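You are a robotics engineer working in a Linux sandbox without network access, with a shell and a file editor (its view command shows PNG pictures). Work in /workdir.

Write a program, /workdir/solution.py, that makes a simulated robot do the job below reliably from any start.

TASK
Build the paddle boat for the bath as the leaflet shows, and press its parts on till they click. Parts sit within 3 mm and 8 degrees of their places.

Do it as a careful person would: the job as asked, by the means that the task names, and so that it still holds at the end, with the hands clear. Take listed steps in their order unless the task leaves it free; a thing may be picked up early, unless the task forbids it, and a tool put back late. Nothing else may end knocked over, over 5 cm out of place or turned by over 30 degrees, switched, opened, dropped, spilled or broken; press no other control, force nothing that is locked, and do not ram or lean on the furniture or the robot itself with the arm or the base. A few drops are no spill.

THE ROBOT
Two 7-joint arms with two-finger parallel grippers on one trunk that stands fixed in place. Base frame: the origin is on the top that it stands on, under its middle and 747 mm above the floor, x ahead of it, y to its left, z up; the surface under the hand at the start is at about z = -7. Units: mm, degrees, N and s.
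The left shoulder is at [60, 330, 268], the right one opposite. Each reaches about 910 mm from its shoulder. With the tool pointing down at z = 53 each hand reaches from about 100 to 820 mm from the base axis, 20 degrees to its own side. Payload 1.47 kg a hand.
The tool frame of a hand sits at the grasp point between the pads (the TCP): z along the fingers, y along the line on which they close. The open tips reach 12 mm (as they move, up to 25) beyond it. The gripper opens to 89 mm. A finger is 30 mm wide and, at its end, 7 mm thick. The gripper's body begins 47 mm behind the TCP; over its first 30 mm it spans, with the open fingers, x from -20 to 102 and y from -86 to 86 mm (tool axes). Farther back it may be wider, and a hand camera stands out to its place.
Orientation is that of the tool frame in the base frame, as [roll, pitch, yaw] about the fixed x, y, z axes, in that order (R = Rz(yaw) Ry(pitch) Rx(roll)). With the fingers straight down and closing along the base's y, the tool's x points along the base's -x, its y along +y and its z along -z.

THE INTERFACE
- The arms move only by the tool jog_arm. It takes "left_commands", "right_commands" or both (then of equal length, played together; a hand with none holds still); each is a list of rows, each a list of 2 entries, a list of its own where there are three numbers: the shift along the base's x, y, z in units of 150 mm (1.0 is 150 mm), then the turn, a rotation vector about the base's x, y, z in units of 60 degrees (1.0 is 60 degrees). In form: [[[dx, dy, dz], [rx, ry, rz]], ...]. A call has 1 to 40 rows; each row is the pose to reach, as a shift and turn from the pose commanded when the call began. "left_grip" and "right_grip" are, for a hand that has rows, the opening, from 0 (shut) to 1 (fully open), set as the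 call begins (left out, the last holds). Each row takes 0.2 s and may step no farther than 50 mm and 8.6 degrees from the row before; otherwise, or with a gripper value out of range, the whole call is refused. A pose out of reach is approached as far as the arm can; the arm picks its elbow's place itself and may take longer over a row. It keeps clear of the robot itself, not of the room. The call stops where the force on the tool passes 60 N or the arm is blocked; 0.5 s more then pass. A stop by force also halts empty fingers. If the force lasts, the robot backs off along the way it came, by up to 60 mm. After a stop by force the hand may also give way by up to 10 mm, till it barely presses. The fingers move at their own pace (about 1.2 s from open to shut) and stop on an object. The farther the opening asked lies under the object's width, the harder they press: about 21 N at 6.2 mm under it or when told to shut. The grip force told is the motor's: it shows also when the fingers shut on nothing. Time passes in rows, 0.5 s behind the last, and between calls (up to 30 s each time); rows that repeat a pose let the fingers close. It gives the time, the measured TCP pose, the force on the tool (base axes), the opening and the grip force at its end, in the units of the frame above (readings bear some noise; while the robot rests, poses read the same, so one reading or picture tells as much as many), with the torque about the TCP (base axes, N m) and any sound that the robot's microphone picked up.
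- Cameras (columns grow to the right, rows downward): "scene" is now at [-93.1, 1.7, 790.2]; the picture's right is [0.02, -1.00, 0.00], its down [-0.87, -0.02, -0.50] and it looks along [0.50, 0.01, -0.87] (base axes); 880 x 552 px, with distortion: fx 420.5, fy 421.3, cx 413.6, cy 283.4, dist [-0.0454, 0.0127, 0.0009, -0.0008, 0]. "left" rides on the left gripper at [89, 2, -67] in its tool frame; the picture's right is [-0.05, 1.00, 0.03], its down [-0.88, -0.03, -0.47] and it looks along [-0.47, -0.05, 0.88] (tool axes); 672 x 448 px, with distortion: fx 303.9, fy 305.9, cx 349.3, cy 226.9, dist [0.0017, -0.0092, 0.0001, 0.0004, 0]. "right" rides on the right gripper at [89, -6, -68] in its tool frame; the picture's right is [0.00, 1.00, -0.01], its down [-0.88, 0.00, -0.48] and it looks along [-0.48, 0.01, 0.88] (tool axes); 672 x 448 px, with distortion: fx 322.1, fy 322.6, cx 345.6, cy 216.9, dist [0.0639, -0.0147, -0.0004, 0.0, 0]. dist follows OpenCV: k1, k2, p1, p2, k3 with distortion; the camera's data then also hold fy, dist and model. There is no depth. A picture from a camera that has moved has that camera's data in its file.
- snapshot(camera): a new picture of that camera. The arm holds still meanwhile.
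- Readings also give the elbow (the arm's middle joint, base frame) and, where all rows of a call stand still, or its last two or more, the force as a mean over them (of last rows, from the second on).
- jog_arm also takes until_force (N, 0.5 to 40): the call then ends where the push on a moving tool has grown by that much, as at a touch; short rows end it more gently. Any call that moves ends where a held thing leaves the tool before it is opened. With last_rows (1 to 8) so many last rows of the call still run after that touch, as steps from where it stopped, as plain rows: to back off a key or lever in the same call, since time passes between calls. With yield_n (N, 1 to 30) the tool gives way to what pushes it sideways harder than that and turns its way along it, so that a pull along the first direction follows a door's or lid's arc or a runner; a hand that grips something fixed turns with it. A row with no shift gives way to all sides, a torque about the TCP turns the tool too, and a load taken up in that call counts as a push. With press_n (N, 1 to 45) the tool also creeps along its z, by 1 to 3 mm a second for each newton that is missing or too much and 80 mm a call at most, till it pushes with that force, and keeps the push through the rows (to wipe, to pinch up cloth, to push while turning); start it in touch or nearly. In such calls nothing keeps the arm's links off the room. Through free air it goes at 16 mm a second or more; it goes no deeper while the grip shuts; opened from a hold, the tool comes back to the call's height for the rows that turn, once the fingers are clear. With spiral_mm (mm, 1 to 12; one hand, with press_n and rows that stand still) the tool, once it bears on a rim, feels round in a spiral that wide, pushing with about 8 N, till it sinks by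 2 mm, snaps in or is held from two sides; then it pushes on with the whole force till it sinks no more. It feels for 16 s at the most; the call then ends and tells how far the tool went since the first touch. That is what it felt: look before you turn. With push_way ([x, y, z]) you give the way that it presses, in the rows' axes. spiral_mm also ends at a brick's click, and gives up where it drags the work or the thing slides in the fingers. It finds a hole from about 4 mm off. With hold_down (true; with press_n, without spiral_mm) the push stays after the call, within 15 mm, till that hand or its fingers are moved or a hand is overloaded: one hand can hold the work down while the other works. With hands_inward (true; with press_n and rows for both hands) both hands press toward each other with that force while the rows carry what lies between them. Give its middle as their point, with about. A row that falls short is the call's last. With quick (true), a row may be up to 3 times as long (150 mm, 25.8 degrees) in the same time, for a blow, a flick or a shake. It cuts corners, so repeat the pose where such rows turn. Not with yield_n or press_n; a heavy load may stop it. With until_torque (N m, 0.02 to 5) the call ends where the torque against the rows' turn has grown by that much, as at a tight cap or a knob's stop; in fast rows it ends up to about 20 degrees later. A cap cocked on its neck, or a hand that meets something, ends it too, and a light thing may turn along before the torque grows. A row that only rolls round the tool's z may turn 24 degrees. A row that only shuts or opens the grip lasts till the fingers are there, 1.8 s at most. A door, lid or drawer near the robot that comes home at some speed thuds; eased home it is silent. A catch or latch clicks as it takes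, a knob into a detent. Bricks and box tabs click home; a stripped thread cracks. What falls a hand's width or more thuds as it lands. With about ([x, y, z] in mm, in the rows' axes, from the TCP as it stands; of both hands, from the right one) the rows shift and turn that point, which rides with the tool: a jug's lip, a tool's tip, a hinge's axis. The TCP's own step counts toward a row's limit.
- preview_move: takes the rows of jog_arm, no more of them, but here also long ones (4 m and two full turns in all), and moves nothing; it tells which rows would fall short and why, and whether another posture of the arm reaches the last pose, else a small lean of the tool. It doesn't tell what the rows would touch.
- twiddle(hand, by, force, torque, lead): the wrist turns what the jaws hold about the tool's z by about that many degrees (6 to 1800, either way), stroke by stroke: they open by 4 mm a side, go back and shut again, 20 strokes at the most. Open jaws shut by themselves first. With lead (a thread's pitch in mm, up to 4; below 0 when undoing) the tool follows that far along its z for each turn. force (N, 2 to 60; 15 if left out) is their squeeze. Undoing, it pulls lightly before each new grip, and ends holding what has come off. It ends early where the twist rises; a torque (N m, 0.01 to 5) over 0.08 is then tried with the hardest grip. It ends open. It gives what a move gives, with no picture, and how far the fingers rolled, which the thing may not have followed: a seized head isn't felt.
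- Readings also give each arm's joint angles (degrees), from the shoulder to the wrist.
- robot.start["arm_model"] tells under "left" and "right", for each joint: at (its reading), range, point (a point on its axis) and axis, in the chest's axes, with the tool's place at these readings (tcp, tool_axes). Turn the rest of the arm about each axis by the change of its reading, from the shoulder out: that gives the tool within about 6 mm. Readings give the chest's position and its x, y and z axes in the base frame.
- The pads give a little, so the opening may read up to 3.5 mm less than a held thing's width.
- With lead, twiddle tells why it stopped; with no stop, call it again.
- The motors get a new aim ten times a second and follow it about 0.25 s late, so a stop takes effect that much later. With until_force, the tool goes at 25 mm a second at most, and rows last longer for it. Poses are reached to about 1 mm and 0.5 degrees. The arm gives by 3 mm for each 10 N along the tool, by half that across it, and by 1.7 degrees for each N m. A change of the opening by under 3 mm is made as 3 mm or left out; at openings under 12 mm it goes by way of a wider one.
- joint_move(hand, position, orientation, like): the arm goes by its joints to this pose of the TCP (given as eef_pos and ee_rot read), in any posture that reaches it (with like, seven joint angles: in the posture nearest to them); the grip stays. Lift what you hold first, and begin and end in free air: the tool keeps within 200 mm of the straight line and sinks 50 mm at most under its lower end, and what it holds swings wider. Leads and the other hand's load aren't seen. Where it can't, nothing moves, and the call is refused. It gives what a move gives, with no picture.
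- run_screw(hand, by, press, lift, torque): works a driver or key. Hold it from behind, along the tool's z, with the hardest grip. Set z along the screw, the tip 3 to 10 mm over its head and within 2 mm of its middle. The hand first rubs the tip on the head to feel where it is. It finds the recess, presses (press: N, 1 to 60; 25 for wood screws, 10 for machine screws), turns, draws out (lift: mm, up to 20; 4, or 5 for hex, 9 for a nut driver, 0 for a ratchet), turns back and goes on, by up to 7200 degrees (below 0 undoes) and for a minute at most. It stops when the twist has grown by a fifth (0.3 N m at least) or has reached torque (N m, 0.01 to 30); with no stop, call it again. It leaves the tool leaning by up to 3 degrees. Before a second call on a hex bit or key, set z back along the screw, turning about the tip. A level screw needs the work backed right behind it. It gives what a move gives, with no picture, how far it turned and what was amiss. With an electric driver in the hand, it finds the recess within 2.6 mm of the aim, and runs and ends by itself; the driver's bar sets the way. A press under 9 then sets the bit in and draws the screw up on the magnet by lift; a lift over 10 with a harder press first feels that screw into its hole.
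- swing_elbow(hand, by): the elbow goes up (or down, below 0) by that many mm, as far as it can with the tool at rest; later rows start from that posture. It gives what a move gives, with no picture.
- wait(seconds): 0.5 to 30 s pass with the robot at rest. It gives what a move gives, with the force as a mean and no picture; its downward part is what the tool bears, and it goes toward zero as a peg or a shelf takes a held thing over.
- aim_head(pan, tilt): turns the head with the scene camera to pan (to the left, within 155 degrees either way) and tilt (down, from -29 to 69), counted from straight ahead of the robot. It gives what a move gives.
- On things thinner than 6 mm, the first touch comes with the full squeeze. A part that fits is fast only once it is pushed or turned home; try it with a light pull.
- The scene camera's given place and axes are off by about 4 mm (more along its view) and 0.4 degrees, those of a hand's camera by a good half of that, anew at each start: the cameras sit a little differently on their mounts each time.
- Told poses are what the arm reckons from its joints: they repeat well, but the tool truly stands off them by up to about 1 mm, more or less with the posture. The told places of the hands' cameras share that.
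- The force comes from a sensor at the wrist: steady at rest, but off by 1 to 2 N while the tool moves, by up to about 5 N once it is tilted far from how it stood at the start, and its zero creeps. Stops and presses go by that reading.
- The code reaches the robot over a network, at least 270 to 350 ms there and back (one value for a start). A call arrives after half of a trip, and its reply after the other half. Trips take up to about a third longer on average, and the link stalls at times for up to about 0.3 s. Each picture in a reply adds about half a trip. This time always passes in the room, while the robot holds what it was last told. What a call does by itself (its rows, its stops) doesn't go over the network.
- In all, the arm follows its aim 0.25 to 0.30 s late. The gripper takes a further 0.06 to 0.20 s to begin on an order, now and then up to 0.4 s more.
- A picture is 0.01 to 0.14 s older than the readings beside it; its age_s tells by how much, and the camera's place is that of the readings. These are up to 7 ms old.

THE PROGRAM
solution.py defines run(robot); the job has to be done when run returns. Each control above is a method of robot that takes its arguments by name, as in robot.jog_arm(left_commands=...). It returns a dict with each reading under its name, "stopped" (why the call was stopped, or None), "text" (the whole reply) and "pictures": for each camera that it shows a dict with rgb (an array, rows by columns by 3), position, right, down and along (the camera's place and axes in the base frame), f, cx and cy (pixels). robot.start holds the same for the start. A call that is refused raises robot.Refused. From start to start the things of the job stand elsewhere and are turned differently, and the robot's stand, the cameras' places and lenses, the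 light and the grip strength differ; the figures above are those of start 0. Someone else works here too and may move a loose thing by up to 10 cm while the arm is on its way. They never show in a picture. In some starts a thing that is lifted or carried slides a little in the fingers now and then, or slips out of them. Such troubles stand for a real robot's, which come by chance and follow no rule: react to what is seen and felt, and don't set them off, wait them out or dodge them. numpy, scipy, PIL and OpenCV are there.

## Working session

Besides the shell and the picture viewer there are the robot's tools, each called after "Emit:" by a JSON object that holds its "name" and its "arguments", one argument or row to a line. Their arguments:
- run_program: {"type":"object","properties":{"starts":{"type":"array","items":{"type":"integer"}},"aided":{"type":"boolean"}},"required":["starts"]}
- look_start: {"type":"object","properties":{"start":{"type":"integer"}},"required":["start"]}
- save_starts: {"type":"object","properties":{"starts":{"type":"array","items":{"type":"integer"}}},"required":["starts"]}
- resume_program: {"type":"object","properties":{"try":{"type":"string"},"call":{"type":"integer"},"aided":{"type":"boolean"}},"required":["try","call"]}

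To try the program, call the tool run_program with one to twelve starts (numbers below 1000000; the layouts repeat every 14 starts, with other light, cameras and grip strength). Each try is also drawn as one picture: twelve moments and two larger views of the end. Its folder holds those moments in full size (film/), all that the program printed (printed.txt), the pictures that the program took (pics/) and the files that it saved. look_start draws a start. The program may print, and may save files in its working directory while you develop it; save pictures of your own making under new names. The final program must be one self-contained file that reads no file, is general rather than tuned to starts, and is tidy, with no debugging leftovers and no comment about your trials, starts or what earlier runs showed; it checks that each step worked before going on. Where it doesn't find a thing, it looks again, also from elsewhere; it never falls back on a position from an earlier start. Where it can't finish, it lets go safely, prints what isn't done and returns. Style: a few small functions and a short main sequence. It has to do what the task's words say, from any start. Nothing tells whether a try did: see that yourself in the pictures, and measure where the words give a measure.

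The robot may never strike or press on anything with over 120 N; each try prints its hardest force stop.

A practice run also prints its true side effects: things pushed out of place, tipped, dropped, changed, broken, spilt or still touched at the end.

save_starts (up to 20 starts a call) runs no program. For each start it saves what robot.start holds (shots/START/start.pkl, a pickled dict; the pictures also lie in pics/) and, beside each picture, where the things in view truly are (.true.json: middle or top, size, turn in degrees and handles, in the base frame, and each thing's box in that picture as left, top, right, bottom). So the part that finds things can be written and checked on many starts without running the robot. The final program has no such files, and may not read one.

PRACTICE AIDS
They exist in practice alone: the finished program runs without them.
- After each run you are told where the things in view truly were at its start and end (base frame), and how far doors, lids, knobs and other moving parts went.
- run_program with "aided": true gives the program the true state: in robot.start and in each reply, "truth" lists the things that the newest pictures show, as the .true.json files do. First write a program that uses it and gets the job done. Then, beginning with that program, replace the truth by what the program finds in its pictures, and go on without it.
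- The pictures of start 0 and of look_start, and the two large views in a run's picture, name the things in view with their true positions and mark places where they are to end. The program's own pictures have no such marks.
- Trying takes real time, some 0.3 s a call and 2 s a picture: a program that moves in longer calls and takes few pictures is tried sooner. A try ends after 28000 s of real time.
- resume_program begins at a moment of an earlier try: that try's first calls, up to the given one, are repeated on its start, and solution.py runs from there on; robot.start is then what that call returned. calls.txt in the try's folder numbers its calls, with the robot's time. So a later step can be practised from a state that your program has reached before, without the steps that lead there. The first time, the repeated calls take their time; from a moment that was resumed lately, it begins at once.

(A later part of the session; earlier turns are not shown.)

```bash
cd /workdir; cat src/f_arm.py src/g_hand.py src/h_bench.py src/i_moving.py
```

```text
# ---------------------------------------------------------------- arm and gripper models

class Arm:
    """Kinematics of one arm, for many postures (in degrees) at once."""

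    def __init__(self, model, chest):
        self.zero = np.array(model["at"], float)
        self.low, self.high = np.array(model["range"], float).T + [[5], [-5]]
        self.points = apply(chest, model["point"])
        self.axes = unit(model["axis"]) @ chest[:3, :3].T
        self.tool = pose(model["tcp"])
        self.tool[:3, :3] = Rotation.from_matrix(np.transpose(model["tool_axes"])).as_matrix()
        self.tool = chest @ self.tool
        self.shoulder = self.points[0]

    def forward(self, postures):
        """Tool poses, and the places and axes of the joints."""
        angles = np.radians(np.atleast_2d(postures) - self.zero)[..., None, None]
        turn, shift = np.tile(np.eye(3), (len(angles), 1, 1)), 0
        points, axes = [], []
        for k, (point, axis) in enumerate(zip(self.points, self.axes)):
            points.append(turn @ point + shift)
            axes.append(turn @ axis)
            spin = np.cross(np.eye(3), axis)
            turn = turn @ (np.eye(3) + np.sin(angles[:, k]) * spin + (1 - np.cos(angles[:, k])) * (spin @ spin))
            shift = points[-1] - turn @ point
        tools = np.tile(np.eye(4), (len(angles), 1, 1))
        tools[:, :3, :3], tools[:, :3, 3] = turn, shift
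        return tools @ self.tool, np.stack(points, 1), np.stack(axes, 1)

    def first_guess(self, tools, swivel):
        """Postures that face the given tool poses."""
        out = tools[:, :3, 3] - 200 * tools[:, :3, 2] - self.shoulder
        postures = np.tile([0.0, 15, swivel, 110, 0, 55, 0], (len(tools), 1))
        postures[:, 0] = np.degrees(np.arctan2(out[:, 1], out[:, 0])) * np.sign(self.axes[0, 2])
        now, _, axes = self.forward(postures)
        rest = Rotation.from_matrix(tools[:, :3, :3] @ now[:, :3, :3].transpose(0, 2, 1)).as_quat()
        postures[:, 6] = np.degrees(2 * np.arctan2((rest[:, :3] * axes[:, 6]).sum(1), rest[:, 3]))
        return postures

    def solve(self, tools, postures=None, swivel=0):
        """Postures for some tool poses, near given ones or with the elbow up, and by how much they miss."""
        fresh = postures is None
        postures = self.first_guess(tools, swivel) if fresh else np.array(np.atleast_2d(postures), float)
        ease = np.array([1, 1, 0.15, 1, 1, 1, 1])
        for damping in np.geomspace(80, 4, 22 if fresh else 10):
            now, points, axes = self.forward(postures)
            twist = np.cross(now[:, :3, :3], tools[:, :3, :3], axis=1).sum(2) / 2
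            miss = np.c_[tools[:, :3, 3] - now[:, :3, 3], 300 * twist]
            slopes = np.dstack([np.cross(axes, now[:, None, :3, 3] - points), 300 * axes]) * ease[:, None]
            pull = np.linalg.solve(slopes.transpose(0, 2, 1) @ slopes + damping ** 2 * np.eye(6), miss[..., None])
            postures += np.clip(np.degrees(slopes @ pull)[..., 0] * ease, -25, 25)
            if fresh:
                postures[:, 6] = (postures[:, 6] + 180) % 360 - 180
            postures[:, :6] = np.clip(postures, self.low, self.high)[:, :6]
        beyond = np.abs(postures - np.clip(postures, self.low, self.high)).max(1)
        return postures, norm(miss, axis=1) + 5 * beyond

    def balls(self, postures, width):
        """Balls (x, y, z, radius) that cover the arm: the column's four first, the gripper's seven last."""
        tools, points, axes = self.forward(postures)
        shoulder, _, upper, elbow, wrist, _, flange = points.transpose(1, 0, 2)
        forearm = axes[:, 4] * ((wrist - elbow) * axes[:, 4]).sum(1, keepdims=True)
        knob = flange - axes[:, 6] * ((flange - wrist) * axes[:, 6]).sum(1, keepdims=True)
        balls = [(shoulder - k * UP, 64) for k in (240, 160, 80, 0)]
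        balls += [(shoulder + k * axes[:, 1], 74) for k in (-55, 55)]
        balls += [(shoulder + k * (upper - shoulder), 70) for k in (0.3, 0.55, 0.8)]
        balls += [(elbow + k * axes[:, 3], 60) for k in (-50, 50)]
        balls += [(wrist - k * forearm, 56) for k in (0.8, 0.6, 0.4, 0.2)]
        balls += [(wrist, 68), (knob, 52), ((knob + flange) / 2, 50), (flange, 48)]
        gripper = [(0, 0, -120, 70), (0, 0, -60, 65), (85, 0, -80, 50)]
        gripper += [(0, side * width / 2, z, 35 - z) for z in (-20, 10) for side in (-1, 1)]
        balls += [(tools[:, :3] @ [x, y, z, 1], radius) for x, y, z, radius in gripper]
        return np.stack([np.c_[at, np.full(len(at), radius)] for at, radius in balls], 1)

    def drawn_back(self, tools):
        """Tool poses drawn back so that fingers which are under a part or at an arm's foot can go straight up."""
        at_foot = norm(np.abs(tools[..., :2, 3]) - np.abs(self.shoulder[:2]), axis=-1) < 145
        out = tools.copy()
        out[..., 3] -= tools[..., 2] * np.maximum(16 * np.abs(tools[..., 2, 1]), 45 * at_foot)[..., None]
        return out

    def strain(self, postures):
        """A cost that grows toward the joints' limits, behind the post, a stretched elbow and a straight wrist."""
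        slack = np.minimum(postures - self.low, self.high - postures)
        inward, elbow, wrist = postures[:, [0, 3, 5]].T
        return (20 * np.exp(-np.maximum(slack, 0) / 6).sum(1) + 0.03 * np.abs(postures[:, [2, 4]]).sum(1)
                + 0.1 * np.maximum(inward - 100, 0) ** 2 + 0.02 * np.maximum(50 - elbow, 0) ** 2
                + 4 * np.exp(-(wrist / 10) ** 2))


def fingertip(width):
    """How far the fingers reach beyond the TCP at some opening."""
    return np.sqrt(55 ** 2 - (width / 2 - 9) ** 2) - 30


def hand_boxes(width, opening):
    """Boxes (lower and upper corners) round the half y > 0 of a hand whose jaws move between two widths."""
    inner, outer, tip = width / 2, opening / 2, fingertip(min(max(18, width), opening))
    return np.array([[(-15.5, inner, tip - 18), (15.5, outer + 7.5, tip)],
                     [(-15.5, inner, tip - 36), (15.5, outer + 11, tip - 18)],
                     [(-15.5, inner, tip - 50), (15.5, outer + 22, tip - 36)],
                     [(-18, inner, -77), (18, outer + 42, tip - 50)],
                     [(-22, 0, -77), (22, 52, -47)],
                     [(-43, 0, -160), (43, 57, -77)],
                     [(-59, 0, -160), (-43, 30, -98)],
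                     [(0, 0, -112), (108, 30, -52)]])


def box_corners(boxes):
    """The corners of some boxes and of their mirror images."""
    corners = boxes[:, :1] + grid([0, 1], [0, 1], [0, 1]) * (boxes[:, 1:] - boxes[:, :1])
    return np.r_[corners, corners * [1, -1, 1]]


def box_points(boxes):
    """Points all over some boxes and their mirror images, closer together on small ones."""
    points = []
    for low, high in boxes:
        counts = np.ceil((high - low) / np.clip((high - low).max() / 6, 4, 12)).astype(int) + 1
        shares = grid(*(np.linspace(0, 1, count) for count in counts))
        points.append(low + shares[(shares[:, 0] % 1 == 0) | (shares[:, 2] == 1)] * (high - low))
    return np.concatenate(points + [half * [1, -1, 1] for half in points])


def finger_plate(width, tip, corner, near, far):
    plate = block(width, tip + 40, [(0, -abs(far - near) / 2), (0, abs(far - near) / 2)], BLACK, corner, y=tip / 2 - 20)
    return moved(plate, (0.3, (near + far) / 2, -1.8), (90, 0, 0))


FULL_OPENING, PAD_GIVE = 88.8, 0.6
OPEN_FINGERS = Shape([finger_plate(width, tip, corner, side * near, side * far) for side in (-1, 1)
                      for width, tip, corner, near, far in
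                      ((29, 12.3, 2.4, 44.4, 46.1), (30.7, 13, 2.2, 46.1, 51.6), (30.7, -3.9, 0.3, 51.6, 52.3))])


# ---------------------------------------------------------------- the robot

class Hand:
    """One arm with its gripper and camera. The readings are shared with the other hand."""

    def __init__(self, robot, name, readings):
        self.robot, self.name, self.readings = robot, name, readings
        chest = pose(readings["chest position"])
        chest[:3, :3] = np.transpose(readings["chest axes"])
        self.arm = Arm(readings["arm_model"][name], chest)
        self.told_mount = self.mount = inverse(self.tool) @ View(readings["pictures"][name]).camera
        self.tint, self.clicked = BOARD_TINT, False
        self.other = self.held = self.grasp = None

    def read(self, what):
        return np.array(self.readings[f"{self.name}_{what}"], float)

    @property
    def tool(self):
        return pose(self.read("eef_pos"), Rotation.from_euler("xyz", self.read("ee_rot"), True).as_rotvec(True))

    @property
    def posture(self):
        return self.read("joint angles")

    @property
    def width(self):
        return float(self.read("gripper_width"))

    @property
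    def force(self):
        return self.read("wrist_force")

    def call(self, control, **arguments):
        try:
            reply = getattr(self.robot, control)(**arguments)
        except self.robot.Refused as refusal:
            raise Failed(str(refusal)) from refusal
        self.readings.update(reply)
        for sound in str(reply.get("heard")).split(", "):
            self.clicked = {"snap": True, "pop": False}.get(sound, self.clicked)
        return reply["stopped"]

    def jog(self, shift=(0, 0, 0), turn=(0, 0, 0), step=25, opening=None, **options):
        """A straight move from the commanded pose, by so many mm a row."""
        count = int(np.clip(np.ceil(max(norm(shift) / step, norm(turn) / 6)), 1, 40))
        whole = np.array([np.divide(shift, 150), np.divide(turn, 60)])
        options[f"{self.name}_commands"] = [(whole * (k + 1) / count).tolist() for k in range(count)]
        if opening is not None:
            options[f"{self.name}_grip"] = float(np.clip(opening / FULL_OPENING, 0, 1))
        return self.call("jog_arm", **options)

    def glide(self, target, **options):
        return self.jog(*between(self.tool, target), **options)

    def swing(self, posture):
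        """A move by the joints or, if that is refused, along the same way in straight pieces."""
        tools = self.arm.forward(np.linspace(self.posture, posture, 7)[1:])[0]
        angles = Rotation.from_matrix(tools[-1, :3, :3]).as_euler("xyz", True)
        try:
            stopped = self.call("joint_move", hand=self.name, position=tools[-1, :3, 3].tolist(),
                                orientation=angles.tolist(), like=posture.tolist())
        except Failed:
            stopped = any(self.glide(tool) or max(apart(self.tool, tool)) > 15 for tool in tools)
        if stopped:
            raise Failed(f"the {self.name} arm is held up")

    def picture(self):
        view = View(self.robot.snapshot(camera=self.name)["pictures"][self.name])
        view.hand, view.tool = self, view.camera @ inverse(self.told_mount)
        own, other = (hand_boxes(hand.width, hand.width) + [[-1], [1]] for hand in (self, self.other))
        balls = np.r_[self.arm.balls(self.posture, 0)[0, :9], self.other.arm.balls(self.other.posture, 0)[0, :-7]]
        view.fingers = apply(view.tool, box_corners(own[:3]))
        view.robot = [*view.fingers, *apply(self.other.tool, box_corners(other)),
                      *(ball[:3] + ball[3] * unit(grid(*[[-1, 0, 1]] * 3)) for ball in balls)]
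        return self.develop(view)

    def develop(self, view):
        """Applies what is known of the camera to one of its views, and leaves the robot out of it."""
        view.camera = view.tool @ self.mount
        view.cover(view.robot)
        classify(view, self.tint)
        return view

    def calibrate(self, views):
        """Learns where the camera really sits from the open fingers, which stay sharp in a blend of views."""
        blend = copy.copy(views[0])
        blend.camera, blend.lab = self.told_mount, np.mean([view.lab for view in views], axis=0)
        blend.cover([grid([-18, 18], [-70, 70], [-42, -24])])
        fits = [fit([blend], OPEN_FINGERS, pose(shift), (4, 4, 4, 0, 0, 0, 0), spans=(12, 8, 5, 3, 2, 2),
                    silhouette=True) for shift in grid([-3, 3], [-4, 0, 4], [-3, 3])]
        at, share = max(fits, key=lambda pair: pair[1])
        if share > 0.5:
            self.mount = inverse(at) @ self.told_mount


# ---------------------------------------------------------------- what stands where

UNSEEN_HEIGHT = 240
POST = [(0, 0, z, 58 if z < 60 else 46) for z in range(0, 850, 20)] + [(45, 0, 85, 40), (45, 0, 110, 40)]


class Part:
    def __init__(self, name, step=None):
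        self.name, self.step, self.kind = name, step, KINDS[name]
        self.shape, self.at = Shape(SOLIDS[name]), None
        self.mounted = self.tumbled = False

    @property
    def middle(self):
        return apply(self.at, self.shape.middle)

    def imagined(self, at):
        twin = copy.copy(self)
        twin.at = at
        return twin


class Bench:
    """The hands and all that is known of the things on the table."""

    def __init__(self, robot):
        readings = dict(robot.start)
        self.robot, self.hands = robot, [Hand(robot, name, readings) for name in HANDS]
        self.hands[0].other, self.hands[1].other = self.hands[::-1]
        self.parts = [Part("hull")] + [Part(step.name, step) for step in STEPS]
        self.hull, self.wheel = (part for part in self.parts if part.name in ("hull", "wheel"))
        self.scale = 1.0
        self.board = self.leaflet = None
        self.random, self.restless = np.random.default_rng(0), 0

    def seat(self, part):
        return self.hull.at @ pose(np.multiply(part.step.place, self.scale))

    def joined(self):
        return [part for part in self.parts if part.mounted and not part.step.drop]

    def boat(self):
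        """The hull with all that has clicked onto it, as one part."""
        boat = self.hull.imagined(self.hull.at)
        fitted = [moved(solid, part.step.place) for part in self.joined() for solid in SOLIDS[part.name]]
        boat.shape = Shape(SOLIDS["hull"] + fitted, self.scale)
        return boat

    def move_boat(self, at):
        """Notes a new pose for the hull and what is on it; one that is scaled resizes the kit."""
        growth = norm(at[:3, 0])
        at = at @ np.diag([1 / growth] * 3 + [1])
        self.scale *= growth
        for part in self.parts:
            if abs(growth - 1) > 1e-6:
                part.shape = Shape(SOLIDS[part.name], self.scale)
            if part.mounted:
                part.at = at @ inverse(self.hull.at) @ part.at
        self.hull.at = at

    def placed(self, without=()):
        return [part for part in self.parts if part.at is not None and part not in without]

    def loose(self):
        return [part for part in self.placed([self.hull]) if not part.mounted]

    def things(self, without=()):
        """Shapes and poses of all that may hide something."""
        leaflet = [] if self.leaflet is None else [(LEAFLET, self.leaflet)]
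        return [(part.shape, part.at) for part in self.placed(without)] + leaflet

    def inside_board(self, points):
        """How far some points lie within the board's edges."""
        return (BOARD_SIZE[:2] / 2 - np.abs(apply(inverse(self.board), points)[..., :2])).min(-1)

    def ground(self, points, margin=0):
        return self.board[2, 3] - BOARD_SIZE[2] * (self.inside_board(points) < -margin)

    def over_boat(self, places):
        """Whether some places are in or above the hull."""
        x, y, z = apply(inverse(self.hull.at), places).T / self.scale
        return (np.abs(x) < 130) & (np.abs(y) < 45) & (z > 25)

    def levels(self, place):
        """The heights on which a part near a place may rest."""
        ground = np.unique([self.ground(place, margin) for margin in (-30, 30)])
        return place[2] - np.array([33, 25, 17, 9]) if self.over_boat(place) else ground

    def grounded(self, shape, at):
        """A pose raised or lowered onto the board or the table, if the shape nearly rests on one."""
        corners = apply(at, shape.corners)
        rise = min(((self.ground(corners, margin) - corners[:, 2]).max() for margin in (-20, -6, 0, 8)), key=abs)
        return pose(UP * rise * (rise > -4)) @ at

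    def behind_leaflet(self, points):
        along, behind, height = apply(inverse(self.leaflet), points).T
        return (behind > 0.5 * height + 4) & (np.abs(along) < 215)

    def likelihood(self, places):
        """How likely a loose part is to lie at some places: near the board and not in or behind something."""
        aboard = self.over_boat(places)
        free = ~self.behind_leaflet(places) & ((places[:, 2] < self.board[2, 3] + 25) | aboard)
        for base in [np.zeros(3)] + [hand.arm.shoulder for hand in self.hands]:
            free &= np.maximum(places[:, 0] - base[0], np.abs(places[:, 1] - base[1])) > (75 if base.any() else 60)
        for part in self.placed():
            free &= ~part.shape.holds(apply(inverse(part.at), places), 4) | (aboard & (part is self.hull))
        return free * np.exp(np.minimum(self.inside_board(places), 0) / 250)

    def taken(self, part, at):
        """Whether a part in some pose would be inside another one or behind the leaflet."""
        skin = apply(at, part.shape.skin)
        beside = [part, self.hull] if self.over_boat(skin.mean(0)) else [part]
        inside = [other.shape.holds(apply(inverse(other.at), skin)) for other in self.placed(beside)]
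        return np.mean([self.behind_leaflet(skin), *inside], axis=1).max() > 0.2

    def obstacles(self, without=()):
        """Points with radii that cover the parts, the leaflet, the table past the board and the head's post."""
        points = [np.insert(apply(part.at, part.shape.skin[::16]), 3, 0, 1) for part in self.placed(without)]
        if self.leaflet is not None:
            sheet = grid(np.linspace(-210, 210, 29), np.linspace(0, 300, 21), [-9])
            stand = grid(np.linspace(-200, 200, 15), range(30, 190, 25), [-8])
            clutter = apply(self.leaflet, grid(range(510, 720, 50), range(-440, 70, 50), [20]))
            clutter = clutter[cdist(clutter, [part.middle for part in self.placed()]).min(1) > 85]
            points += [np.c_[apply(self.leaflet @ pose(turn=(60, 0, 0)), sheet), 12 + sheet[:, 1] / 13],
                       np.insert(apply(self.leaflet, stand), 3, 22, 1), np.insert(clutter, 3, 40, 1)]
        return np.concatenate([POST, *points])


class Space:
    """What one arm has to keep clear of: for its hand, maps of heights that are widened by some margins."""

    CORNER, SIZE, MARGINS = np.array([-300, -1000]), (1400, 2000), (0, 1, 2, 3, 5, 12)

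    def __init__(self, bench, hand, other_posture, without=()):
        self.arm, self.floor = hand.arm, UNSEEN_HEIGHT + 40 if bench.leaflet is None else 50
        self.balls, self.other_arm = bench.obstacles(without), hand.other.arm.balls(other_posture, hand.other.width)[0]
        self.column = self.arm.balls(hand.posture, 0)[0, :4]
        self.feet = np.array([(*(each.arm.shoulder - 200 * UP), 81) for each in bench.hands])
        heights = self.height_map(bench, np.r_[self.balls, self.column, self.other_arm[:4]], without)
        self.maps = [cv2.dilate(heights, cv2.getStructuringElement(cv2.MORPH_ELLIPSE, (2 * margin + 1,) * 2))
                     for margin in self.MARGINS]

    def cells(self, x, y):
        return tuple(np.int32(np.clip(v - low + 0.5, 0, size - 1)) for v, low, size in
                     zip((x, y), np.float32(self.CORNER), self.SIZE))

    def height_map(self, bench, balls, without):
        heights = np.zeros(self.SIZE, np.float32)
        if bench.board is not None:
            corners = apply(bench.board, (BOARD_SIZE / 2 + 3) * [(1, 1, 0), (1, -1, 0), (-1, -1, 0), (-1, 1, 0)])
            heights += bench.board[2, 3] - BOARD_SIZE[2]
            cv2.fillConvexPoly(heights, np.c_[self.cells(*corners.T[:2])[::-1]], bench.board[2, 3])
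        for x, y, z, radius in sorted(balls[balls[:, 3] > 0], key=lambda ball: ball[2] + ball[3]):
            cv2.circle(heights, self.cells(x, y)[::-1], int(radius), z + radius, -1)
        for part in bench.placed(without):
            x, y, z = np.float32(apply(part.at, part.shape.dust)).T
            np.maximum.at(heights, self.cells(x, y), z)
        return heights

    def hand_gaps(self, tools, points, levels=slice(None)):
        """For each tool pose, how high some points of the hand stay above each of some maps."""
        gaps, points = [], np.float32(np.insert(points, 3, 1, 1).T)
        for some in np.array_split(np.float32(tools), len(tools) // 200 + 1):
            rows, columns = self.cells(some[:, 0] @ points, some[:, 1] @ points)
            cells, z = rows * self.SIZE[1] + columns, some[:, 2] @ points
            gaps.append([(z - heights.take(cells)).min(1) for heights in self.maps[levels]])
        return np.hstack(gaps).T

    def link_gaps(self, postures, width):
        """For each posture, how far the links stay from things and the table, and the arm from the robot."""
        return np.array([(ball_gap(own[:-7], self.balls), (own[:-7, 2] - own[:-7, 3]).min(),
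                          ball_gap(own, self.other_arm), ball_gap(own[-7:-4], self.column),
                          ball_gap(own[-2:], self.feet))
                         for own in self.arm.balls(postures, width)[:, 6:]]).reshape(-1, 5)

    def leeway(self, postures, width, load=(), tight=False):
        """By how much a hand with its load and the links exceed the distances that they keep on their way."""
        tools, points = self.arm.forward(postures)[0], np.array([*box_points(hand_boxes(width, width)), *load])
        return np.c_[self.hand_gaps(tools, points, slice(1, 4 if tight else None, 2)) - 15,
                     self.link_gaps(postures, width) - 12,
                     (tools[:, 2, :3] @ points.T).min(1) + tools[:, 2, 3] - self.floor]


# ---------------------------------------------------------------- getting about

PARKED = np.array([-40.0, -30, 0, 130, 0, 60, 0])
JOINT_SWEEP = np.array([1, 1, 0.6, 0.8, 0.45, 0.45, 0.2])
LONGEST_SWING = [60] * 6 + [170]
DOWN = pose(turn=(0, 180, 0))


def least(options):
    """Of some tuples that begin with a cost, the one that costs least."""
    return min(options, key=lambda option: option[0])


def cheapest(costs, extra, batch):
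    """The index with about the least sum of its cost and of an extra cost that is dear to compute, and that sum."""
    best, lowest, order = 0, np.inf, np.argsort(costs)
    for k, start in enumerate(range(0, len(order), batch)):
        some = order[start:start + batch]
        some = some[costs[some] < lowest * 0.98 ** k]
        if not len(some):
            break
        totals = costs[some] + extra(some)
        if totals.min() < lowest:
            best, lowest = some[totals.argmin()], totals.min()
    return best, lowest


def route(bench, hand, goal, tight=False):
    """Postures that lead to a goal, each in a straight line of the joints from the last and clear of all.

    Near either end, the way may be as narrow as it is at that end. A tight way takes more detours and less room.
    """
    arm, space = hand.arm, Space(bench, hand, hand.other.posture)
    load = apply(inverse(hand.grasp), hand.held.shape.skin) if hand.held else ()
    swivel = (goal - hand.posture) * np.eye(7)[0]
    ends = np.array([hand.posture, goal, (hand.posture + goal) / 2, hand.posture + swivel, goal - swivel])
    raised = [arm.solve(pose(UP * z) @ arm.forward(ends)[0], ends)[0] for z in (40, 110, 210, 320)]
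    folded = np.where([1, 0, 0, 0, 0, 0, 1], ends, PARKED)
    scattered = ends[:2] + bench.random.uniform(-12, 12, (12 * tight, 2, 7)) / JOINT_SWEEP
    stops = np.r_[ends, np.clip(np.concatenate([*raised, folded, *scattered]), arm.low, arm.high)]
    at_ends, places = space.leeway(ends[:2], hand.width, load, tight), arm.forward(ends[:2])[0][:, :3, 3]

    def shortfall(a, b):
        way = np.linspace(stops[a], stops[b], int(np.abs((stops[a] - stops[b]) * JOINT_SWEEP).max()) + 3)
        near_end = cdist(arm.forward(way)[0][:, :3, 3], places) < (240 if tight else 80)
        allowed = (near_end[..., None] * (at_ends - 3)).min(1, initial=0)
        return (allowed - space.leeway(way, hand.width, load, tight)).max()

    lengths, checked = cdist(stops * JOINT_SWEEP, stops * JOINT_SWEEP) + 25, set()
    while (before := dijkstra(lengths, indices=0, return_predecessors=True)[1])[1] >= 0:
        path = [1]
        while path[0]:
            path.insert(0, before[path[0]])
        legs = set(itertools.pairwise(path)) - checked
        if not legs:
            return stops[path]
        checked |= legs
        for leg in legs:
            short = shortfall(*leg)
            lengths[leg] = (lengths[leg] + 1000 * (short > 0)) * (short < 9)
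    if tight:
        raise Failed(f"no free way for the {hand.name} arm")
    return route(bench, hand, goal, True)


def travel(bench, hand, goal):
    if np.abs(goal - hand.posture).max() < 0.5:
        return
    for start, stop in itertools.pairwise(route(bench, hand, goal)):
        for posture in np.linspace(start, stop, int(np.max(np.abs(stop - start) / LONGEST_SWING)) + 2)[1:]:
            hand.swing(posture)


def park(bench, hand):
    if np.abs(hand.posture - PARKED).max() > 10:
        travel(bench, hand, PARKED)


def viewpoint(bench, hand, point, distance, unlike):
    """The best posture from which a hand's camera sees a point, and its cost."""
    yaw, tilt, farther = grid(range(0, 360, 20), [-10, 8, 28, 48, 66], [1, 1.3, 1.8]).T
    tools = np.array([pose(point) @ yawed(a) @ DOWN @ pose(turn=(0, t, 0)) @
                      pose(-apply(hand.mount, UP * distance * k)) for a, t, k in zip(yaw, tilt, farther)])
    postures, miss = hand.arm.solve(tools)
    cameras = tools @ hand.mount
    costs = ((tilt - 28) / 14) ** 2 + 50 * (farther - 1) + hand.arm.strain(postures)
    costs += 0.15 * norm((postures - hand.posture) * JOINT_SWEEP, axis=1)
    for eye in unlike:
        costs += 40 * np.exp(-(norm(unit(point - eye) - cameras[:, :3, 2], axis=1) / (0.3 + len(unlike) / 10)) ** 2)
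    clear = (Space(bench, hand, PARKED).leeway(postures, hand.width) > 10).all(1)
    screens = [(shape, at) for shape, at in bench.things() if norm(apply(at, shape.middle) - point) > 20]
    best, cost = cheapest(np.where((miss < 1) & clear, costs, np.inf),
                          lambda some: [30 * hidden(eye, point[None], screens)[0] for eye in cameras[some, :3, 3]], 8)
    return cost, hand, postures[best]


def look_at(bench, point, distance, hands=None, unlike=()):
    """A picture of a point, by the hand that gets there best, and from another side than some eyes."""
    cost, hand, posture = least(viewpoint(bench, hand, point, distance, unlike) for hand in hands or bench.hands)
    if cost == np.inf:
        raise Failed("no place to look from")
    park(bench, hand.other)
    travel(bench, hand, posture)
    return hand.picture()


def look_round(bench, point, distance, count):
    views = []
    for _ in range(count):
        views.append(look_at(bench, point, distance, unlike=[view.eye for view in views]))
    return views
```

```bash
cd /workdir; cat src/d_views.py src/e_finding.py src/j_survey.py
```

```text
# ---------------------------------------------------------------- pictures and edge fitting

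class View:
    """An undistorted picture with its camera's pose and the things that may hide others in it."""

    def __init__(self, picture):
        self.matrix = np.array([[picture["f"], 0, picture["cx"]],
                                [0, picture.get("fy", picture["f"]), picture["cy"]], [0, 0, 1.0]])
        self.size = np.array(picture["rgb"].shape[1::-1])
        maps = cv2.initUndistortRectifyMap(self.matrix, np.array(picture.get("dist", [0.0] * 5), float),
                                           None, self.matrix, tuple(self.size), cv2.CV_32F)
        self.rgb = cv2.remap(np.ascontiguousarray(picture["rgb"]), *maps, cv2.INTER_CUBIC,
                             borderMode=cv2.BORDER_REPLICATE)
        self.lab = cv2.GaussianBlur(cv2.cvtColor(np.float32(self.rgb) / 255, cv2.COLOR_RGB2Lab), (0, 0), 0.6)
        self.camera = pose(picture["position"])
        axes = np.c_[picture["right"], picture["down"], picture["along"]]
        self.camera[:3, :3] = Rotation.from_matrix(axes).as_matrix()
        self.open, self.fingers, self.robot = np.ones(self.rgb.shape[:2], bool), [], []
        self.colours = self.odd = self.edges = self.hand = self.tool = None

    @property
    def eye(self):
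        return self.camera[:3, 3]

    def project(self, points):
        """Pixels and depths."""
        local = (points - self.eye) @ self.camera[:3, :3] @ self.matrix.T
        depth = np.maximum(local[..., 2], 1.0)
        return local[..., :2] / depth[..., None], depth

    def read(self, image, pixels, *layer):
        at = np.clip(np.rint(pixels), 0, self.size - 1).astype(int)
        return image[(*layer, at[..., 1], at[..., 0])]

    def cover(self, bodies):
        """Leaves out the parts of the picture that some convex bodies hide."""
        self.open = np.ones(self.rgb.shape[:2], bool)
        for pixels, depth in map(self.project, bodies):
            if depth.min() > 10:
                cv2.fillConvexPoly(self.open.view(np.uint8), cv2.convexHull(np.int32(pixels)), 0)

    def shows(self, pixels):
        return ((pixels > 4) & (pixels < self.size - 5)).all(-1) & self.read(self.open, pixels)


def hidden(eye, points, things):
    """Which points lie behind one of the (shape, pose) pairs."""
    out = np.zeros(len(points), bool)
    for shape, at in things:
        origin = apply(inverse(at), eye)
        rays = apply(inverse(at), points) - origin
        near = norm(np.cross(unit(rays), shape.middle - origin), axis=1) < shape.radius
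        rays = np.float32(rays[near] - 1.5 * unit(rays[near]))
        faces = shape.faces - origin
        offset = (faces[:, 0] * shape.normals).sum(1)
        front = offset < -1e-6
        behind = rays @ np.float32(shape.normals[front] / offset[front, None]).T > 1
        for k in range(3):
            behind &= rays @ np.float32(unit(np.cross(faces[front, k], faces[front, k - 1]))).T > 0
        out[near] |= behind.any(1)
    return out


def outline(view, shape, at, others=(), most=4000, silhouette=False):
    """The edge points of a shape that show in a view, their normals in the picture, and their weights."""
    facing = np.einsum("nkj,nj->nk", shape.edge_sides, unit(apply(inverse(at), view.eye) - shape.edge))
    rim = facing[:, 0] * facing[:, 1] < 0
    i = np.flatnonzero(rim | ((facing.min(1) > 0.15) & (shape.edge_sharp | shape.edge_marked)))
    stride = 1 + len(i) // most
    i = i[::stride]
    bulge = unit(shape.edge_sides[i].sum(1))
    seen = view.shows(view.project(apply(at, shape.edge[i]))[0])
    probes = apply(at, shape.edge[i] + 0.2 * bulge)[seen]
    seen[seen] = ~hidden(view.eye, probes + silhouette * (probes - view.eye), [(shape, at), *others])
    i, bulge = i[seen], bulge[seen]
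    pixels = view.project(apply(at, shape.edge[i]))[0]
    run = view.project(apply(at, shape.edge[i] + shape.edge_run[i]))[0] - pixels
    outward = view.project(apply(at, shape.edge[i] + bulge))[0] - pixels
    across = run[:, ::-1] * [1, -1]
    normals = unit(np.where((rim & ~shape.edge_sharp)[i, None], outward, across))
    normals *= np.where((normals * outward).sum(1) < 0, -1, 1)[:, None]
    weights = stride * shape.edge_length[i] * np.abs((across * normals).sum(1))
    return shape.edge[i], normals, weights * np.where((rim | shape.edge_marked)[i], 1, 0.2)


def find_edges(view, pixels, normals, span):
    """For each pixel, how far along its normal the likeliest edge lies, and how clear it is (0 to 1)."""
    steps = np.arange(-span - 1, span + 1.01, 0.5)
    line = pixels[:, None] + steps[:, None] * normals[:, None]
    along = (normals[:, ::-1] * [1, -1])[:, None]
    strips = [cv2.remap(view.lab, np.float32(line + k * along), None, cv2.INTER_CUBIC,
                        borderMode=cv2.BORDER_REPLICATE) for k in (-1, 0, 1)]
    mean = sum(strips) / 3
    slope = norm(mean[:, 2:] - mean[:, :-2], axis=2)
    sideways = norm(strips[2] - strips[0], axis=2)[:, 2:-2] / 2
    before, here, after = slope[:, :-2], slope[:, 1:-1], slope[:, 2:]
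    clear = here ** 2 / (here ** 2 + 9) * ((here >= before) & (here > after) & (sideways < 0.6 * here))
    best = np.arange(len(line)), (clear * here ** 0.3 * np.exp(-(steps[2:-2] / span) ** 2)).argmax(1)
    bend = np.minimum(before[best] + after[best] - 2 * here[best], -1e-6)
    return steps[2:-2][best[1]] + np.clip((before[best] - after[best]) / bend / 4, -0.25, 0.25), clear[best]


def fit(views, shape, at, doubt, others=(), spans=(6, 4, 2.5, 2), frame=None, focus=None, silhouette=False):
    """Moves a shape till its edges lie on those of the views; gives its pose and the share that agree.

    doubt: how far it may be off, as shift (3), turn (3) and size (in percent) in the given frame.
    focus: a point of the shape around which the edges count most.
    """
    frame = pose(apply(at, shape.middle)) if frame is None else frame
    local, free = inverse(frame) @ at, np.flatnonzero(doubt)
    basis = np.eye(7)[free] * np.array(doubt, float)[free, None]

    def placed(x):
        v = x @ basis
        return frame @ pose(v[:3], v[3:6]) @ np.diag([1 + v[6] / 100] * 3 + [1]) @ local

    def misses(x):
        now = placed(x)
        return np.concatenate([(v.project(apply(now, p))[0] * n).sum(1) - aim for v, p, n, aim in pairs])

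    x = np.zeros(len(free))
    for span in spans:
        pairs, weights, clarity = [], [], []
        for view in views:
            points, normals, weight = outline(view, shape, placed(x), others, silhouette=silhouette)
            if len(points) > 8:
                pixels = view.project(apply(placed(x), points))[0]
                offset, clear = find_edges(view, pixels, normals, span)
                pairs.append((view, points, normals, (pixels * normals).sum(1) + offset))
                weights.append(weight if focus is None else weight / (1 + ((points - focus) ** 2).sum(1) / 900))
                clarity.append(clear)
        if not pairs:
            return at, 0.0
        weights, clarity = np.concatenate(weights), np.concatenate(clarity)
        for _ in range(4):
            miss = misses(x)
            slopes = np.array([(misses(x + d) - miss) / 1e-3 for d in np.eye(len(x)) * 1e-3])
            trust = 0.3 * weights * clarity / (1 + (miss / (0.35 * span)) ** 2) ** 2
            x = x - np.linalg.solve((slopes * trust) @ slopes.T + np.eye(len(x)), (slopes * trust) @ miss + x)
    return placed(x), np.average(clarity * np.exp(-misses(x) ** 2 / 1.5), weights=weights + 1e-9)


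# ---------------------------------------------------------------- finding things

BOARD_TINT = np.array([0.92, 1.0, 0.95])
MAP_X, MAP_Y = np.arange(-40, 1080, 4), np.arange(-900, 900, 4)


def within(value, low, high, soft):
    return np.clip(np.minimum(value - low, high - value) / soft + 0.5, 0, 1)


def board_tint(views, middle):
    """The board's colour in one camera: the least red of the dull colours round a point on it."""
    points = middle + grid(range(-200, 201, 8), range(-200, 201, 8), [0])
    seen = [(view, view.project(points)[0]) for view in views]
    rgb = np.concatenate([view.read(cv2.blur(view.rgb, (5, 5)), at[view.shows(at)]) for view, at in seen]) + 1.0
    rgb = rgb[(rgb.min(1) > 0.65 * rgb.max(1)) & (rgb.min(1) > 45) & (rgb.max(1) < 245)]
    if len(rgb) < 300:
        return BOARD_TINT
    rgb = rgb[np.argsort(rgb[:, 0] / rgb[:, 1:].mean(1))[len(rgb) // 10:len(rgb) // 2]]
    return np.median(rgb / rgb[:, 1:2], axis=0)


def classify(view, tint):
    """Gives a view its maps of the kit's colours and of edges in eight directions."""
    rgb = np.float32((cv2.GaussianBlur(view.rgb, (0, 0), 0.8) + 1.0) / tint)
    hue, sat, value = cv2.split(cv2.cvtColor(rgb * np.float32(BOARD_TINT), cv2.COLOR_RGB2HSV))
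    hue = (hue + 60) % 360 - 60
    board = within(np.ptp(np.log(cv2.blur(rgb, (5, 5))), axis=2), -1, 0.1, 0.04) * (value > 35) * view.open
    value /= np.median(value[board > 0.5]) if board.mean() > 0.05 else 0.7 * np.median(value)
    warm = (hue > 10) & (hue < 55) & (sat > 0.15)
    vivid = within(sat, 0.35, 2, 0.15)
    if warm.mean() > 0.08:
        vivid *= within(np.hypot((hue - np.median(hue[warm])) / 7, (sat - np.median(sat[warm])) / 0.13), 1, 99, 0.6)
    pale = within(sat, -1, 0.17, 0.08)
    view.colours = np.uint8(255 * np.array([
        within(hue, 197, 245, 10) * within(sat, 0.2, 2, 0.1), within(hue, -30, 19, 8) * within(sat, 0.3, 2, 0.15),
        within(hue, 11, 38, 6) * vivid, within(hue, 37, 68, 6) * vivid,
        within(hue, 80, 140, 10) * within(sat, 0.22, 2, 0.1), pale * within(value, 1.2, 9, 0.3),
        pale * np.maximum(within(value, 1.12, 1.9, 0.2), 0.7 - 0.3 * board),
        within(value, -1, 0.55, 0.3) * within(sat * value, -1, 0.12, 0.08), board * within(value, 0.4, 1.5, 0.2)]))
    ground = cv2.resize(cv2.medianBlur(view.rgb[::4, ::4].copy(), 31), tuple(view.size))
    contrast = ((view.lab - cv2.cvtColor(np.float32(ground) / 255, cv2.COLOR_RGB2Lab)) ** 2) @ [1, 3, 3]
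    view.odd = np.float16(contrast / (contrast + 400))
    across, down = (cv2.Sobel(view.lab, -1, *order, scale=1 / 8) for order in ((1, 0), (0, 1)))
    slopes = np.array([((np.float32(c) * across + np.float32(s) * down) ** 2).sum(2)
                       for c, s in circle(np.arange(8) * 22.5)])
    edges = np.uint8(255 * slopes / (slopes + 4 * np.roll(slopes, 4, 0) + 12))
    view.edges = np.array([cv2.dilate(layer, np.ones((3, 3))) for layer in edges])


def plan_view(views, images, z):
    """The mean of one image for each view, as seen from straight above the level z."""
    points, total, weight = grid(MAP_X, MAP_Y, [z]), 0, 1e-3
    for view, image in zip(views, images):
        pixels = view.project(points)[0]
        trust = view.shows(pixels) * (300 / norm(points - view.eye, axis=1)) ** 3
        total, weight = total + trust * view.read(image, pixels) / 255, weight + trust
    return (total / weight).reshape(len(MAP_X), -1)


def blobs(views, shape, z):
    """Places where a patch of a shape's colours stands out, by itself or against the ground, and how clearly."""
    colours = np.flatnonzero(np.bincount(shape.skin_colours)[:BOARD] > 0.08 * len(shape.skin))
    size, masks = shape.radius / 4, [view.colours[colours].max(0) for view in views]
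    odd = plan_view(views, [mask * (view.odd if size < 20 else 1) for view, mask in zip(views, masks)], z)
    peaks = np.array([ndimage.gaussian_filter(shown, size / 3) - ndimage.gaussian_filter(shown, size)
                      for shown in (ndimage.grey_closing(np.sqrt(odd), 6), plan_view(views, masks, z))])
    window = int(min(size, 7)) * 2 + 1
    k, i, j = np.nonzero((peaks == ndimage.maximum_filter(peaks, (1, window, window))) & (peaks > 0.04))
    return np.c_[MAP_X[i], MAP_Y[j], np.full(len(i), z)], peaks[k, i, j]


def spread_out(spots, costs, count, distance):
    """The indices of the cheapest few spots that lie some distance apart."""
    for _ in range(count):
        if np.isfinite(costs).any():
            yield (i := np.argmin(costs))
            costs = np.where(norm(spots - spots[i], axis=1) < distance, np.inf, costs)


def colour_share(view, shape, at, offsets, others=()):
    """For some offsets in the picture, how much of a shape's visible skin has its colour."""
    points = apply(at, shape.skin)
    facing = (shape.skin_normals @ at[:3, :3].T * unit(view.eye - points)).sum(1)
    rarity = np.bincount(shape.skin_colours)[shape.skin_colours] ** -0.5
    i = draw_by_weight(facing * (facing > 0.3) * (shape.skin_colours != ANY) * rarity, 48)
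    i = i[view.shows(view.project(points[i])[0]) & ~hidden(view.eye, points[i], [(shape, at), *others])]
    hits = view.read(view.colours, view.project(points[i])[0] + offsets[:, None], shape.skin_colours[i])
    return (hits.sum(1) / 255 + 0.5) / (len(i) + 1)


def edge_share(view, shape, at, offsets):
    """For some offsets in the picture, how much of a shape's outline lies near like edges."""
    points, normals, weights = outline(view, shape, at, most=90)
    way = np.rint(np.arctan2(normals[:, 1], normals[:, 0]) * 8 / np.pi).astype(int) % 8
    hits = view.read(view.edges, view.project(apply(at, points))[0] + offsets[:, None], way)
    return hits @ weights / (255 * weights.sum() + 1)


def resting(shape, turned, place):
    """The pose in which a shape, turned so, rests with its middle over a place."""
    corners, middle = apply(turned, shape.corners), apply(turned, shape.middle)
    return pose(place - np.array([*middle[:2], corners[:, 2].min()])) @ turned


def guesses(views, part, rests, place, levels):
    """The likeliest few poses of a part that rests near a place, on one of some levels."""
    shape, found = part.shape, []
    steps = np.linspace(-1, 1, 17) * (8 + 0.45 * shape.radius)
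    shifts = grid(steps, steps, np.subtract(levels, levels[0]))
    for tilt, roll in rests:
        turn = 360 if tilt % 180 and (roll or part.name != "wheel") else part.kind.turn
        for yaw in np.arange(0, turn or 1, np.clip(450 // shape.radius, 5, 15)):
            at = resting(shape, yawed(yaw) @ pose(turn=(0, tilt, 0)) @ yawed(roll), [*place[:2], levels[0]])
            middle, score = apply(at, shape.middle), 0
            for view in views:
                offsets = view.project(middle + shifts)[0] - view.project(middle)[0]
                score += edge_share(view, shape, at, offsets) * (0.3 + colour_share(view, shape, at, offsets))
            found.append((score.max(), pose(shifts[score.argmax()]) @ at))
    found.sort(key=lambda pair: -pair[0])
    distinct = []
    for score, at in found:
        if score > 0.8 * found[0][0] and len(distinct) < 4 and all(apart(at, other)[1] > 25 for other in distinct):
            distinct.append(at)
    return distinct


# A match: the share of a shape's outline that some views bear out, that share weighed by how much
# outline there is, and the pose.
Match = namedtuple("Match", "share proof at")
NO_MATCH, SURE = Match(0, 0, None), 0.55


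def best_match(matches, by="share"):
    return max(matches, key=lambda match: getattr(match, by), default=NO_MATCH)


def refine(views, shape, at, others, doubt=(4, 4, 2, 6, 6, 8, 0), favour=1.0, **options):
    """Fits a shape and tells how well its edges and colours agree."""
    at, share = fit(views, shape, at, doubt, others, **options)
    lengths = [outline(view, shape, at, others)[2].sum() for view in views]
    colours = [colour_share(view, shape, at, np.zeros((1, 2)), others)[0] for view in views]
    share *= np.interp(np.dot(colours, lengths) / max(sum(lengths), 60), [0.1, 0.5, 1], [0, 0.9, 1])
    return Match(share, favour * share * np.sqrt(sum(lengths)), at)


def best_views(views, point, radius, others, count=3):
    """The nearest views that show most of a disc round a point."""
    probes = point + 0.7 * radius * unit(grid([-1, 0, 1], [-1, 0, 1], [0]))
    shown = [np.mean(view.shows(view.project(probes)[0]) & ~hidden(view.eye, probes, others)) for view in views]
    worth = [share ** 2 / norm(view.eye - point) for view, share in zip(views, shown)]
    return [views[i] for i in np.argsort(worth)[::-1] if shown[i] > 0.4][:count]


# ---------------------------------------------------------------- the first look round

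def fit_boat(bench, views, doubt=(4, 4, 0, 0, 0, 3, 0), focus=None, needed=0.0):
    """Corrects the boat's pose, and the kit's size if that is in doubt; tells whether the boat showed clearly."""
    shape, others, spans = bench.boat().shape, bench.things([bench.hull, *bench.joined()]), (26, 18, 12, 8, 4, 3, 2, 2)
    at, share = max((fit(views, shape, bench.hull.at, doubt, others, spans[k:], focus=focus) for k in (0, 2, 4)),
                    key=lambda pair: pair[1])
    if share < needed:
        raise Failed("the boat has moved")
    if share > 0.4:
        bench.move_boat(at)
    return share > 0.4


def find_boat(bench, views, size_doubt):
    """Searches some views for the boat and gives its pose."""
    boat, found = bench.boat(), []
    places, clarity = blobs(views, bench.hull.shape, 30)
    for place in places[list(spread_out(places, -clarity, 3, 50))]:
        near = best_views(views, place, boat.shape.radius, [], 4)
        found += [refine(near, boat.shape, at, [], (8, 8, 4, 0, 0, 5, size_doubt), spans=(14, 10, 7, 5, 3, 2))
                  for at in near and guesses(near, boat, UPRIGHT, place, [3])]
    match = best_match(found)
    if match.share < 0.25:
        raise Failed("the hull is not to be seen")
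    return match.at


def find_board(bench, views):
    """The board is the patch of its colour that comes nearest to its size."""
    level, boxes = bench.hull.at[2, 3], []
    shown = plan_view(views, [view.colours[BOARD] for view in views], level)
    for cutoff in (0.3, 0.45, 0.6, 0.75):
        labels = ndimage.label(ndimage.binary_opening(shown > cutoff, np.ones((4, 4))))[0]
        large = np.flatnonzero(np.bincount(labels.ravel())[1:] > 4000) + 1
        boxes += [cv2.minAreaRect(np.float32(grid(MAP_X, MAP_Y)[labels.ravel() == k])) for k in large]
    misfit = [np.abs(np.sort(size)[::-1] - BOARD_SIZE[:2]).max() for _, size, _ in boxes]
    if min(misfit, default=np.inf) > 60:
        raise Failed("the board is not to be seen")
    middle, size, angle = boxes[np.argmin(misfit)]
    stretch = np.diag([*(np.sort(size)[::-1] + 2) / BOARD_SIZE[:2], 1, 1])
    bench.board = pose((*middle, level)) @ yawed(angle + 90 * (size[0] < size[1])) @ stretch


def find_leaflet(bench, views):
    """The leaflet leans back from one of the board's long edges; its print tells which."""
    def printed(at):
        points = apply(at, LEAFLET.skin[::8])
        seen = [(view, view.project(points)[0]) for view in views]
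        return np.concatenate([view.read(view.edges.max(0), px[view.shows(px)]) for view, px in seen] + [[0]]).mean()

    at = max((levelled(bench.board) @ yawed(side) @ pose((0, 188, -1.5)) for side in (0, 180)), key=printed)
    fits = [fit(views, LEAFLET, at @ pose(shift), (15, 8, 1, 0, 0, 2, 3),
                spans=(16, 12, 8, 5, 3, 2), frame=at, silhouette=True)
            for shift in grid([-16, 0, 16], [-10, 0, 10], [0])]
    fitted, share = max(fits, key=lambda pair: pair[1])
    bench.leaflet = fitted if share > 0.3 else at


def overview(bench):
    """Pictures from high above the whole table; leaves both hands parked."""
    views = []
    for hand in bench.hands:
        hand.jog(UP * max(330 - hand.tool[2, 3], 0), opening=FULL_OPENING)
    park(bench, bench.hands[1])
    for hand in bench.hands:
        for swivel, wrist in ((62, 60), (30, 60), (22, 30), (-2, 60), (-40, 60)):
            travel(bench, hand, np.r_[swivel, PARKED[1:5], wrist, 0])
            views.append(hand.picture())
    return views


def learn_cameras(bench, views):
    """Finds each camera's true place and its colour cast."""
    for hand in bench.hands:
        hand.calibrate([view for view in views if view.hand is hand])
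    bench.move_boat(find_boat(bench, [view.hand.develop(view) for view in views], 4))
    for hand in bench.hands:
        hand.tint = board_tint([view for view in views if view.hand is hand], bench.hull.at[:3, 3])
    for view in views:
        view.hand.develop(view)


def sweep(bench, distance):
    """Closer pictures of the board and of the table round it, by both hands."""
    points, views = apply(bench.board, grid([-300, -100, 100, 300], [-130, 130], [0])), []
    for hand, point in itertools.product(bench.hands, sorted(points, key=lambda p: p[1])):
        if norm(point - hand.arm.shoulder) < 880:
            with suppress(Failed):
                views.append(look_at(bench, point, distance, [hand]))
    return views


def measure_hull(bench, views):
    """Close views of the hull give the kit's size and the board's height."""
    fit_boat(bench, views, (4, 4, 4, 0, 0, 3, 3), needed=0.4)
    bench.board[2, 3] += bench.hull.at[2, 3] - bench.ground(bench.hull.at[:3, 3], 20)


def match_near(bench, views, part, place, count=3):
    """The way in which a part is likeliest to be lying near a place, on the ground or on the boat."""
    def plausible(at):
        return not bench.taken(part, at) and best_views(near, apply(at, part.shape.middle), part.shape.radius, others)

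    others = bench.things([part])
    near = best_views(views, place, part.shape.radius, others, count)
    found = [refine(near, part.shape, at, others, (5, 5, 3, 9, 9, 9, 0), favour, spans=(8, 6, 4, 3, 2, 2))
             for rests, favour in ((part.kind.rests, 0.98), (part.kind.rare, 0.97 if part.tumbled else 0.9))
             for at in near and guesses(near, part, rests, place, bench.levels(place))]
    return best_match((match for match in found if plausible(match.at)), "proof")


def search(bench, views, part, levels):
    """The most credible match for a part among the patches of its colours on some levels."""
    places, clarity = map(np.concatenate, zip(*(blobs(views, part.shape, z) for z in levels)))
    chance, best, most = clarity * bench.likelihood(places), NO_MATCH, 0
    for i in spread_out(places, -chance, 30, 15):
        if chance[i] and best.share < SURE:
            match = match_near(bench, views, part, places[i])
            if 0.35 < match.share < SURE:
                match = best_match([match, match_near(bench, views, part, apply(match.at, part.shape.middle))])
            if (credit := match.share * match.proof * chance[i] ** 0.25) > most:
                best, most = match, credit
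    return best


def find_parts(bench, views, enough, heights=(14,)):
    """Looks at some heights for the parts whose places aren't known, the large ones first."""
    for part in sorted(bench.parts, key=lambda part: -np.prod(np.ptp(part.shape.corners, axis=0))):
        if part.at is None:
            match = search(bench, views, part, np.add(heights, bench.board[2, 3]))
            part.at = match.at if match.share > enough else None


def sighting(bench, view, part):
    """The direction, in the tool's axes, in which a view shows a part's middle, if it does so clearly."""
    frame = pose(part.middle - view.eye) @ view.camera
    at, share = fit([view], part.shape, part.at, (5, 5, 0, 0, 0, 0, 0), bench.things([part]), frame=frame)
    return unit(apply(at, part.shape.middle) - view.eye) @ view.tool[:3, :3] if share > 0.55 else None


def tune_camera(bench, hand, views):
    """Shifts and turns a camera on its mount till its lines of sight to each part meet in one point."""
    seen = [(k, view.tool, ray) for k, part in enumerate(bench.placed()) for view in views
            if view.hand is hand and view.shows(view.project(part.middle)[0])
            and (ray := sighting(bench, view, part)) is not None]
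    if len(seen) < 20:
        return
    which, tools, rays = map(np.array, zip(*seen))
    same = which[:, None] == which

    def misses(x):
        change = pose(x[:3], x[3:])
        eyes, ways = (tools @ change @ hand.mount)[:, :3, 3:], (tools @ change)[:, :3, :3] @ rays[..., None]
        across = (np.eye(3) - ways * ways.transpose(0, 2, 1)) * -250 * ways[:, 2:] / eyes[:, 2:]
        meet = np.linalg.pinv(np.tensordot(same, across, 1), 1e-6) @ np.tensordot(same, across @ eyes, 1)
        return np.r_[(across @ (meet - eyes)).ravel(), 0.7 * x]

    x = least_squares(misses, np.zeros(6), loss="soft_l1", f_scale=0.5).x
    hand.mount = pose(x[:3], x[3:]) @ hand.mount
    for view in views:
        view.camera = view.tool @ view.hand.mount


def turn_to_beak(bench, views, duck, at):
    """A pose of the duck, turned about its axis so that the beak lies on the orange in some views."""
    def shown(there):
        points, total = apply(there, BEAK[0][1:-1, ::2].reshape(-1, 3) * bench.scale), 0
        for view in views:
            orange = view.read(view.colours[ORANGE], view.project(points)[0]) / 255
            total += (orange - 0.08) @ ~hidden(view.eye, points, [(duck.shape, there)])
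        return total

    return max((at @ yawed(angle) for angle in range(0, 360, 4)), key=shown)


def settle(bench, views, part, count, enough):
    """Corrects a loose part's pose by the views that show it best, or forgets it if it isn't there."""
    others = bench.things([part])
    views = best_views(views, part.middle, part.shape.radius, others, count)
    match = best_match([refine(views, part.shape, part.at, others),
                        match_near(bench, views, part, part.middle, count)], "proof")
    if 0.15 < match.share < 0.6:
        askew = [refine(views, part.shape, match.at @ pose(UP * 3, (*tilt, 0)), others, spans=(10, 7, 5, 3, 2))
                 for tilt in 16 * circle(range(0, 360, 60))]
        match = best_match([match, *(each for each in askew if each.share > match.share + 0.2)])
    if part.name == "duck":
        facing = turn_to_beak(bench, views, part, match.at)
        match = best_match(refine(views, part.shape, facing @ yawed(angle), others, spans=(3, 2, 2))
                           for angle in range(-24, 25, 8))
    if lean(match.at) < 10:
        upright = refine(views, part.shape, levelled(match.at), others, (2, 2, 2, 0, 0, 8, 0), spans=(4, 3, 2, 2))
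        on_edge = abs(bench.inside_board(part.middle)) < part.shape.radius
        match = upright if upright.share > (0.9 if on_edge else 0.8) * match.share else match
    part.at = bench.grounded(part.shape, match.at) if match.share > enough else None


def survey(bench):
    """Finds the board, the leaflet, the hull and the parts, and calibrates the cameras on them."""
    views = overview(bench)
    learn_cameras(bench, views)
    find_board(bench, views)
    find_leaflet(bench, views)
    views += sweep(bench, 300) + look_round(bench, bench.hull.middle, 215, 3)
    measure_hull(bench, views[-3:])
    find_parts(bench, views, 0.5)
    for hand in bench.hands:
        tune_camera(bench, hand, views)
    measure_hull(bench, views[-3:])
    for part in bench.loose():
        settle(bench, views, part, 3, SURE)
    find_parts(bench, views, 0.47)
```

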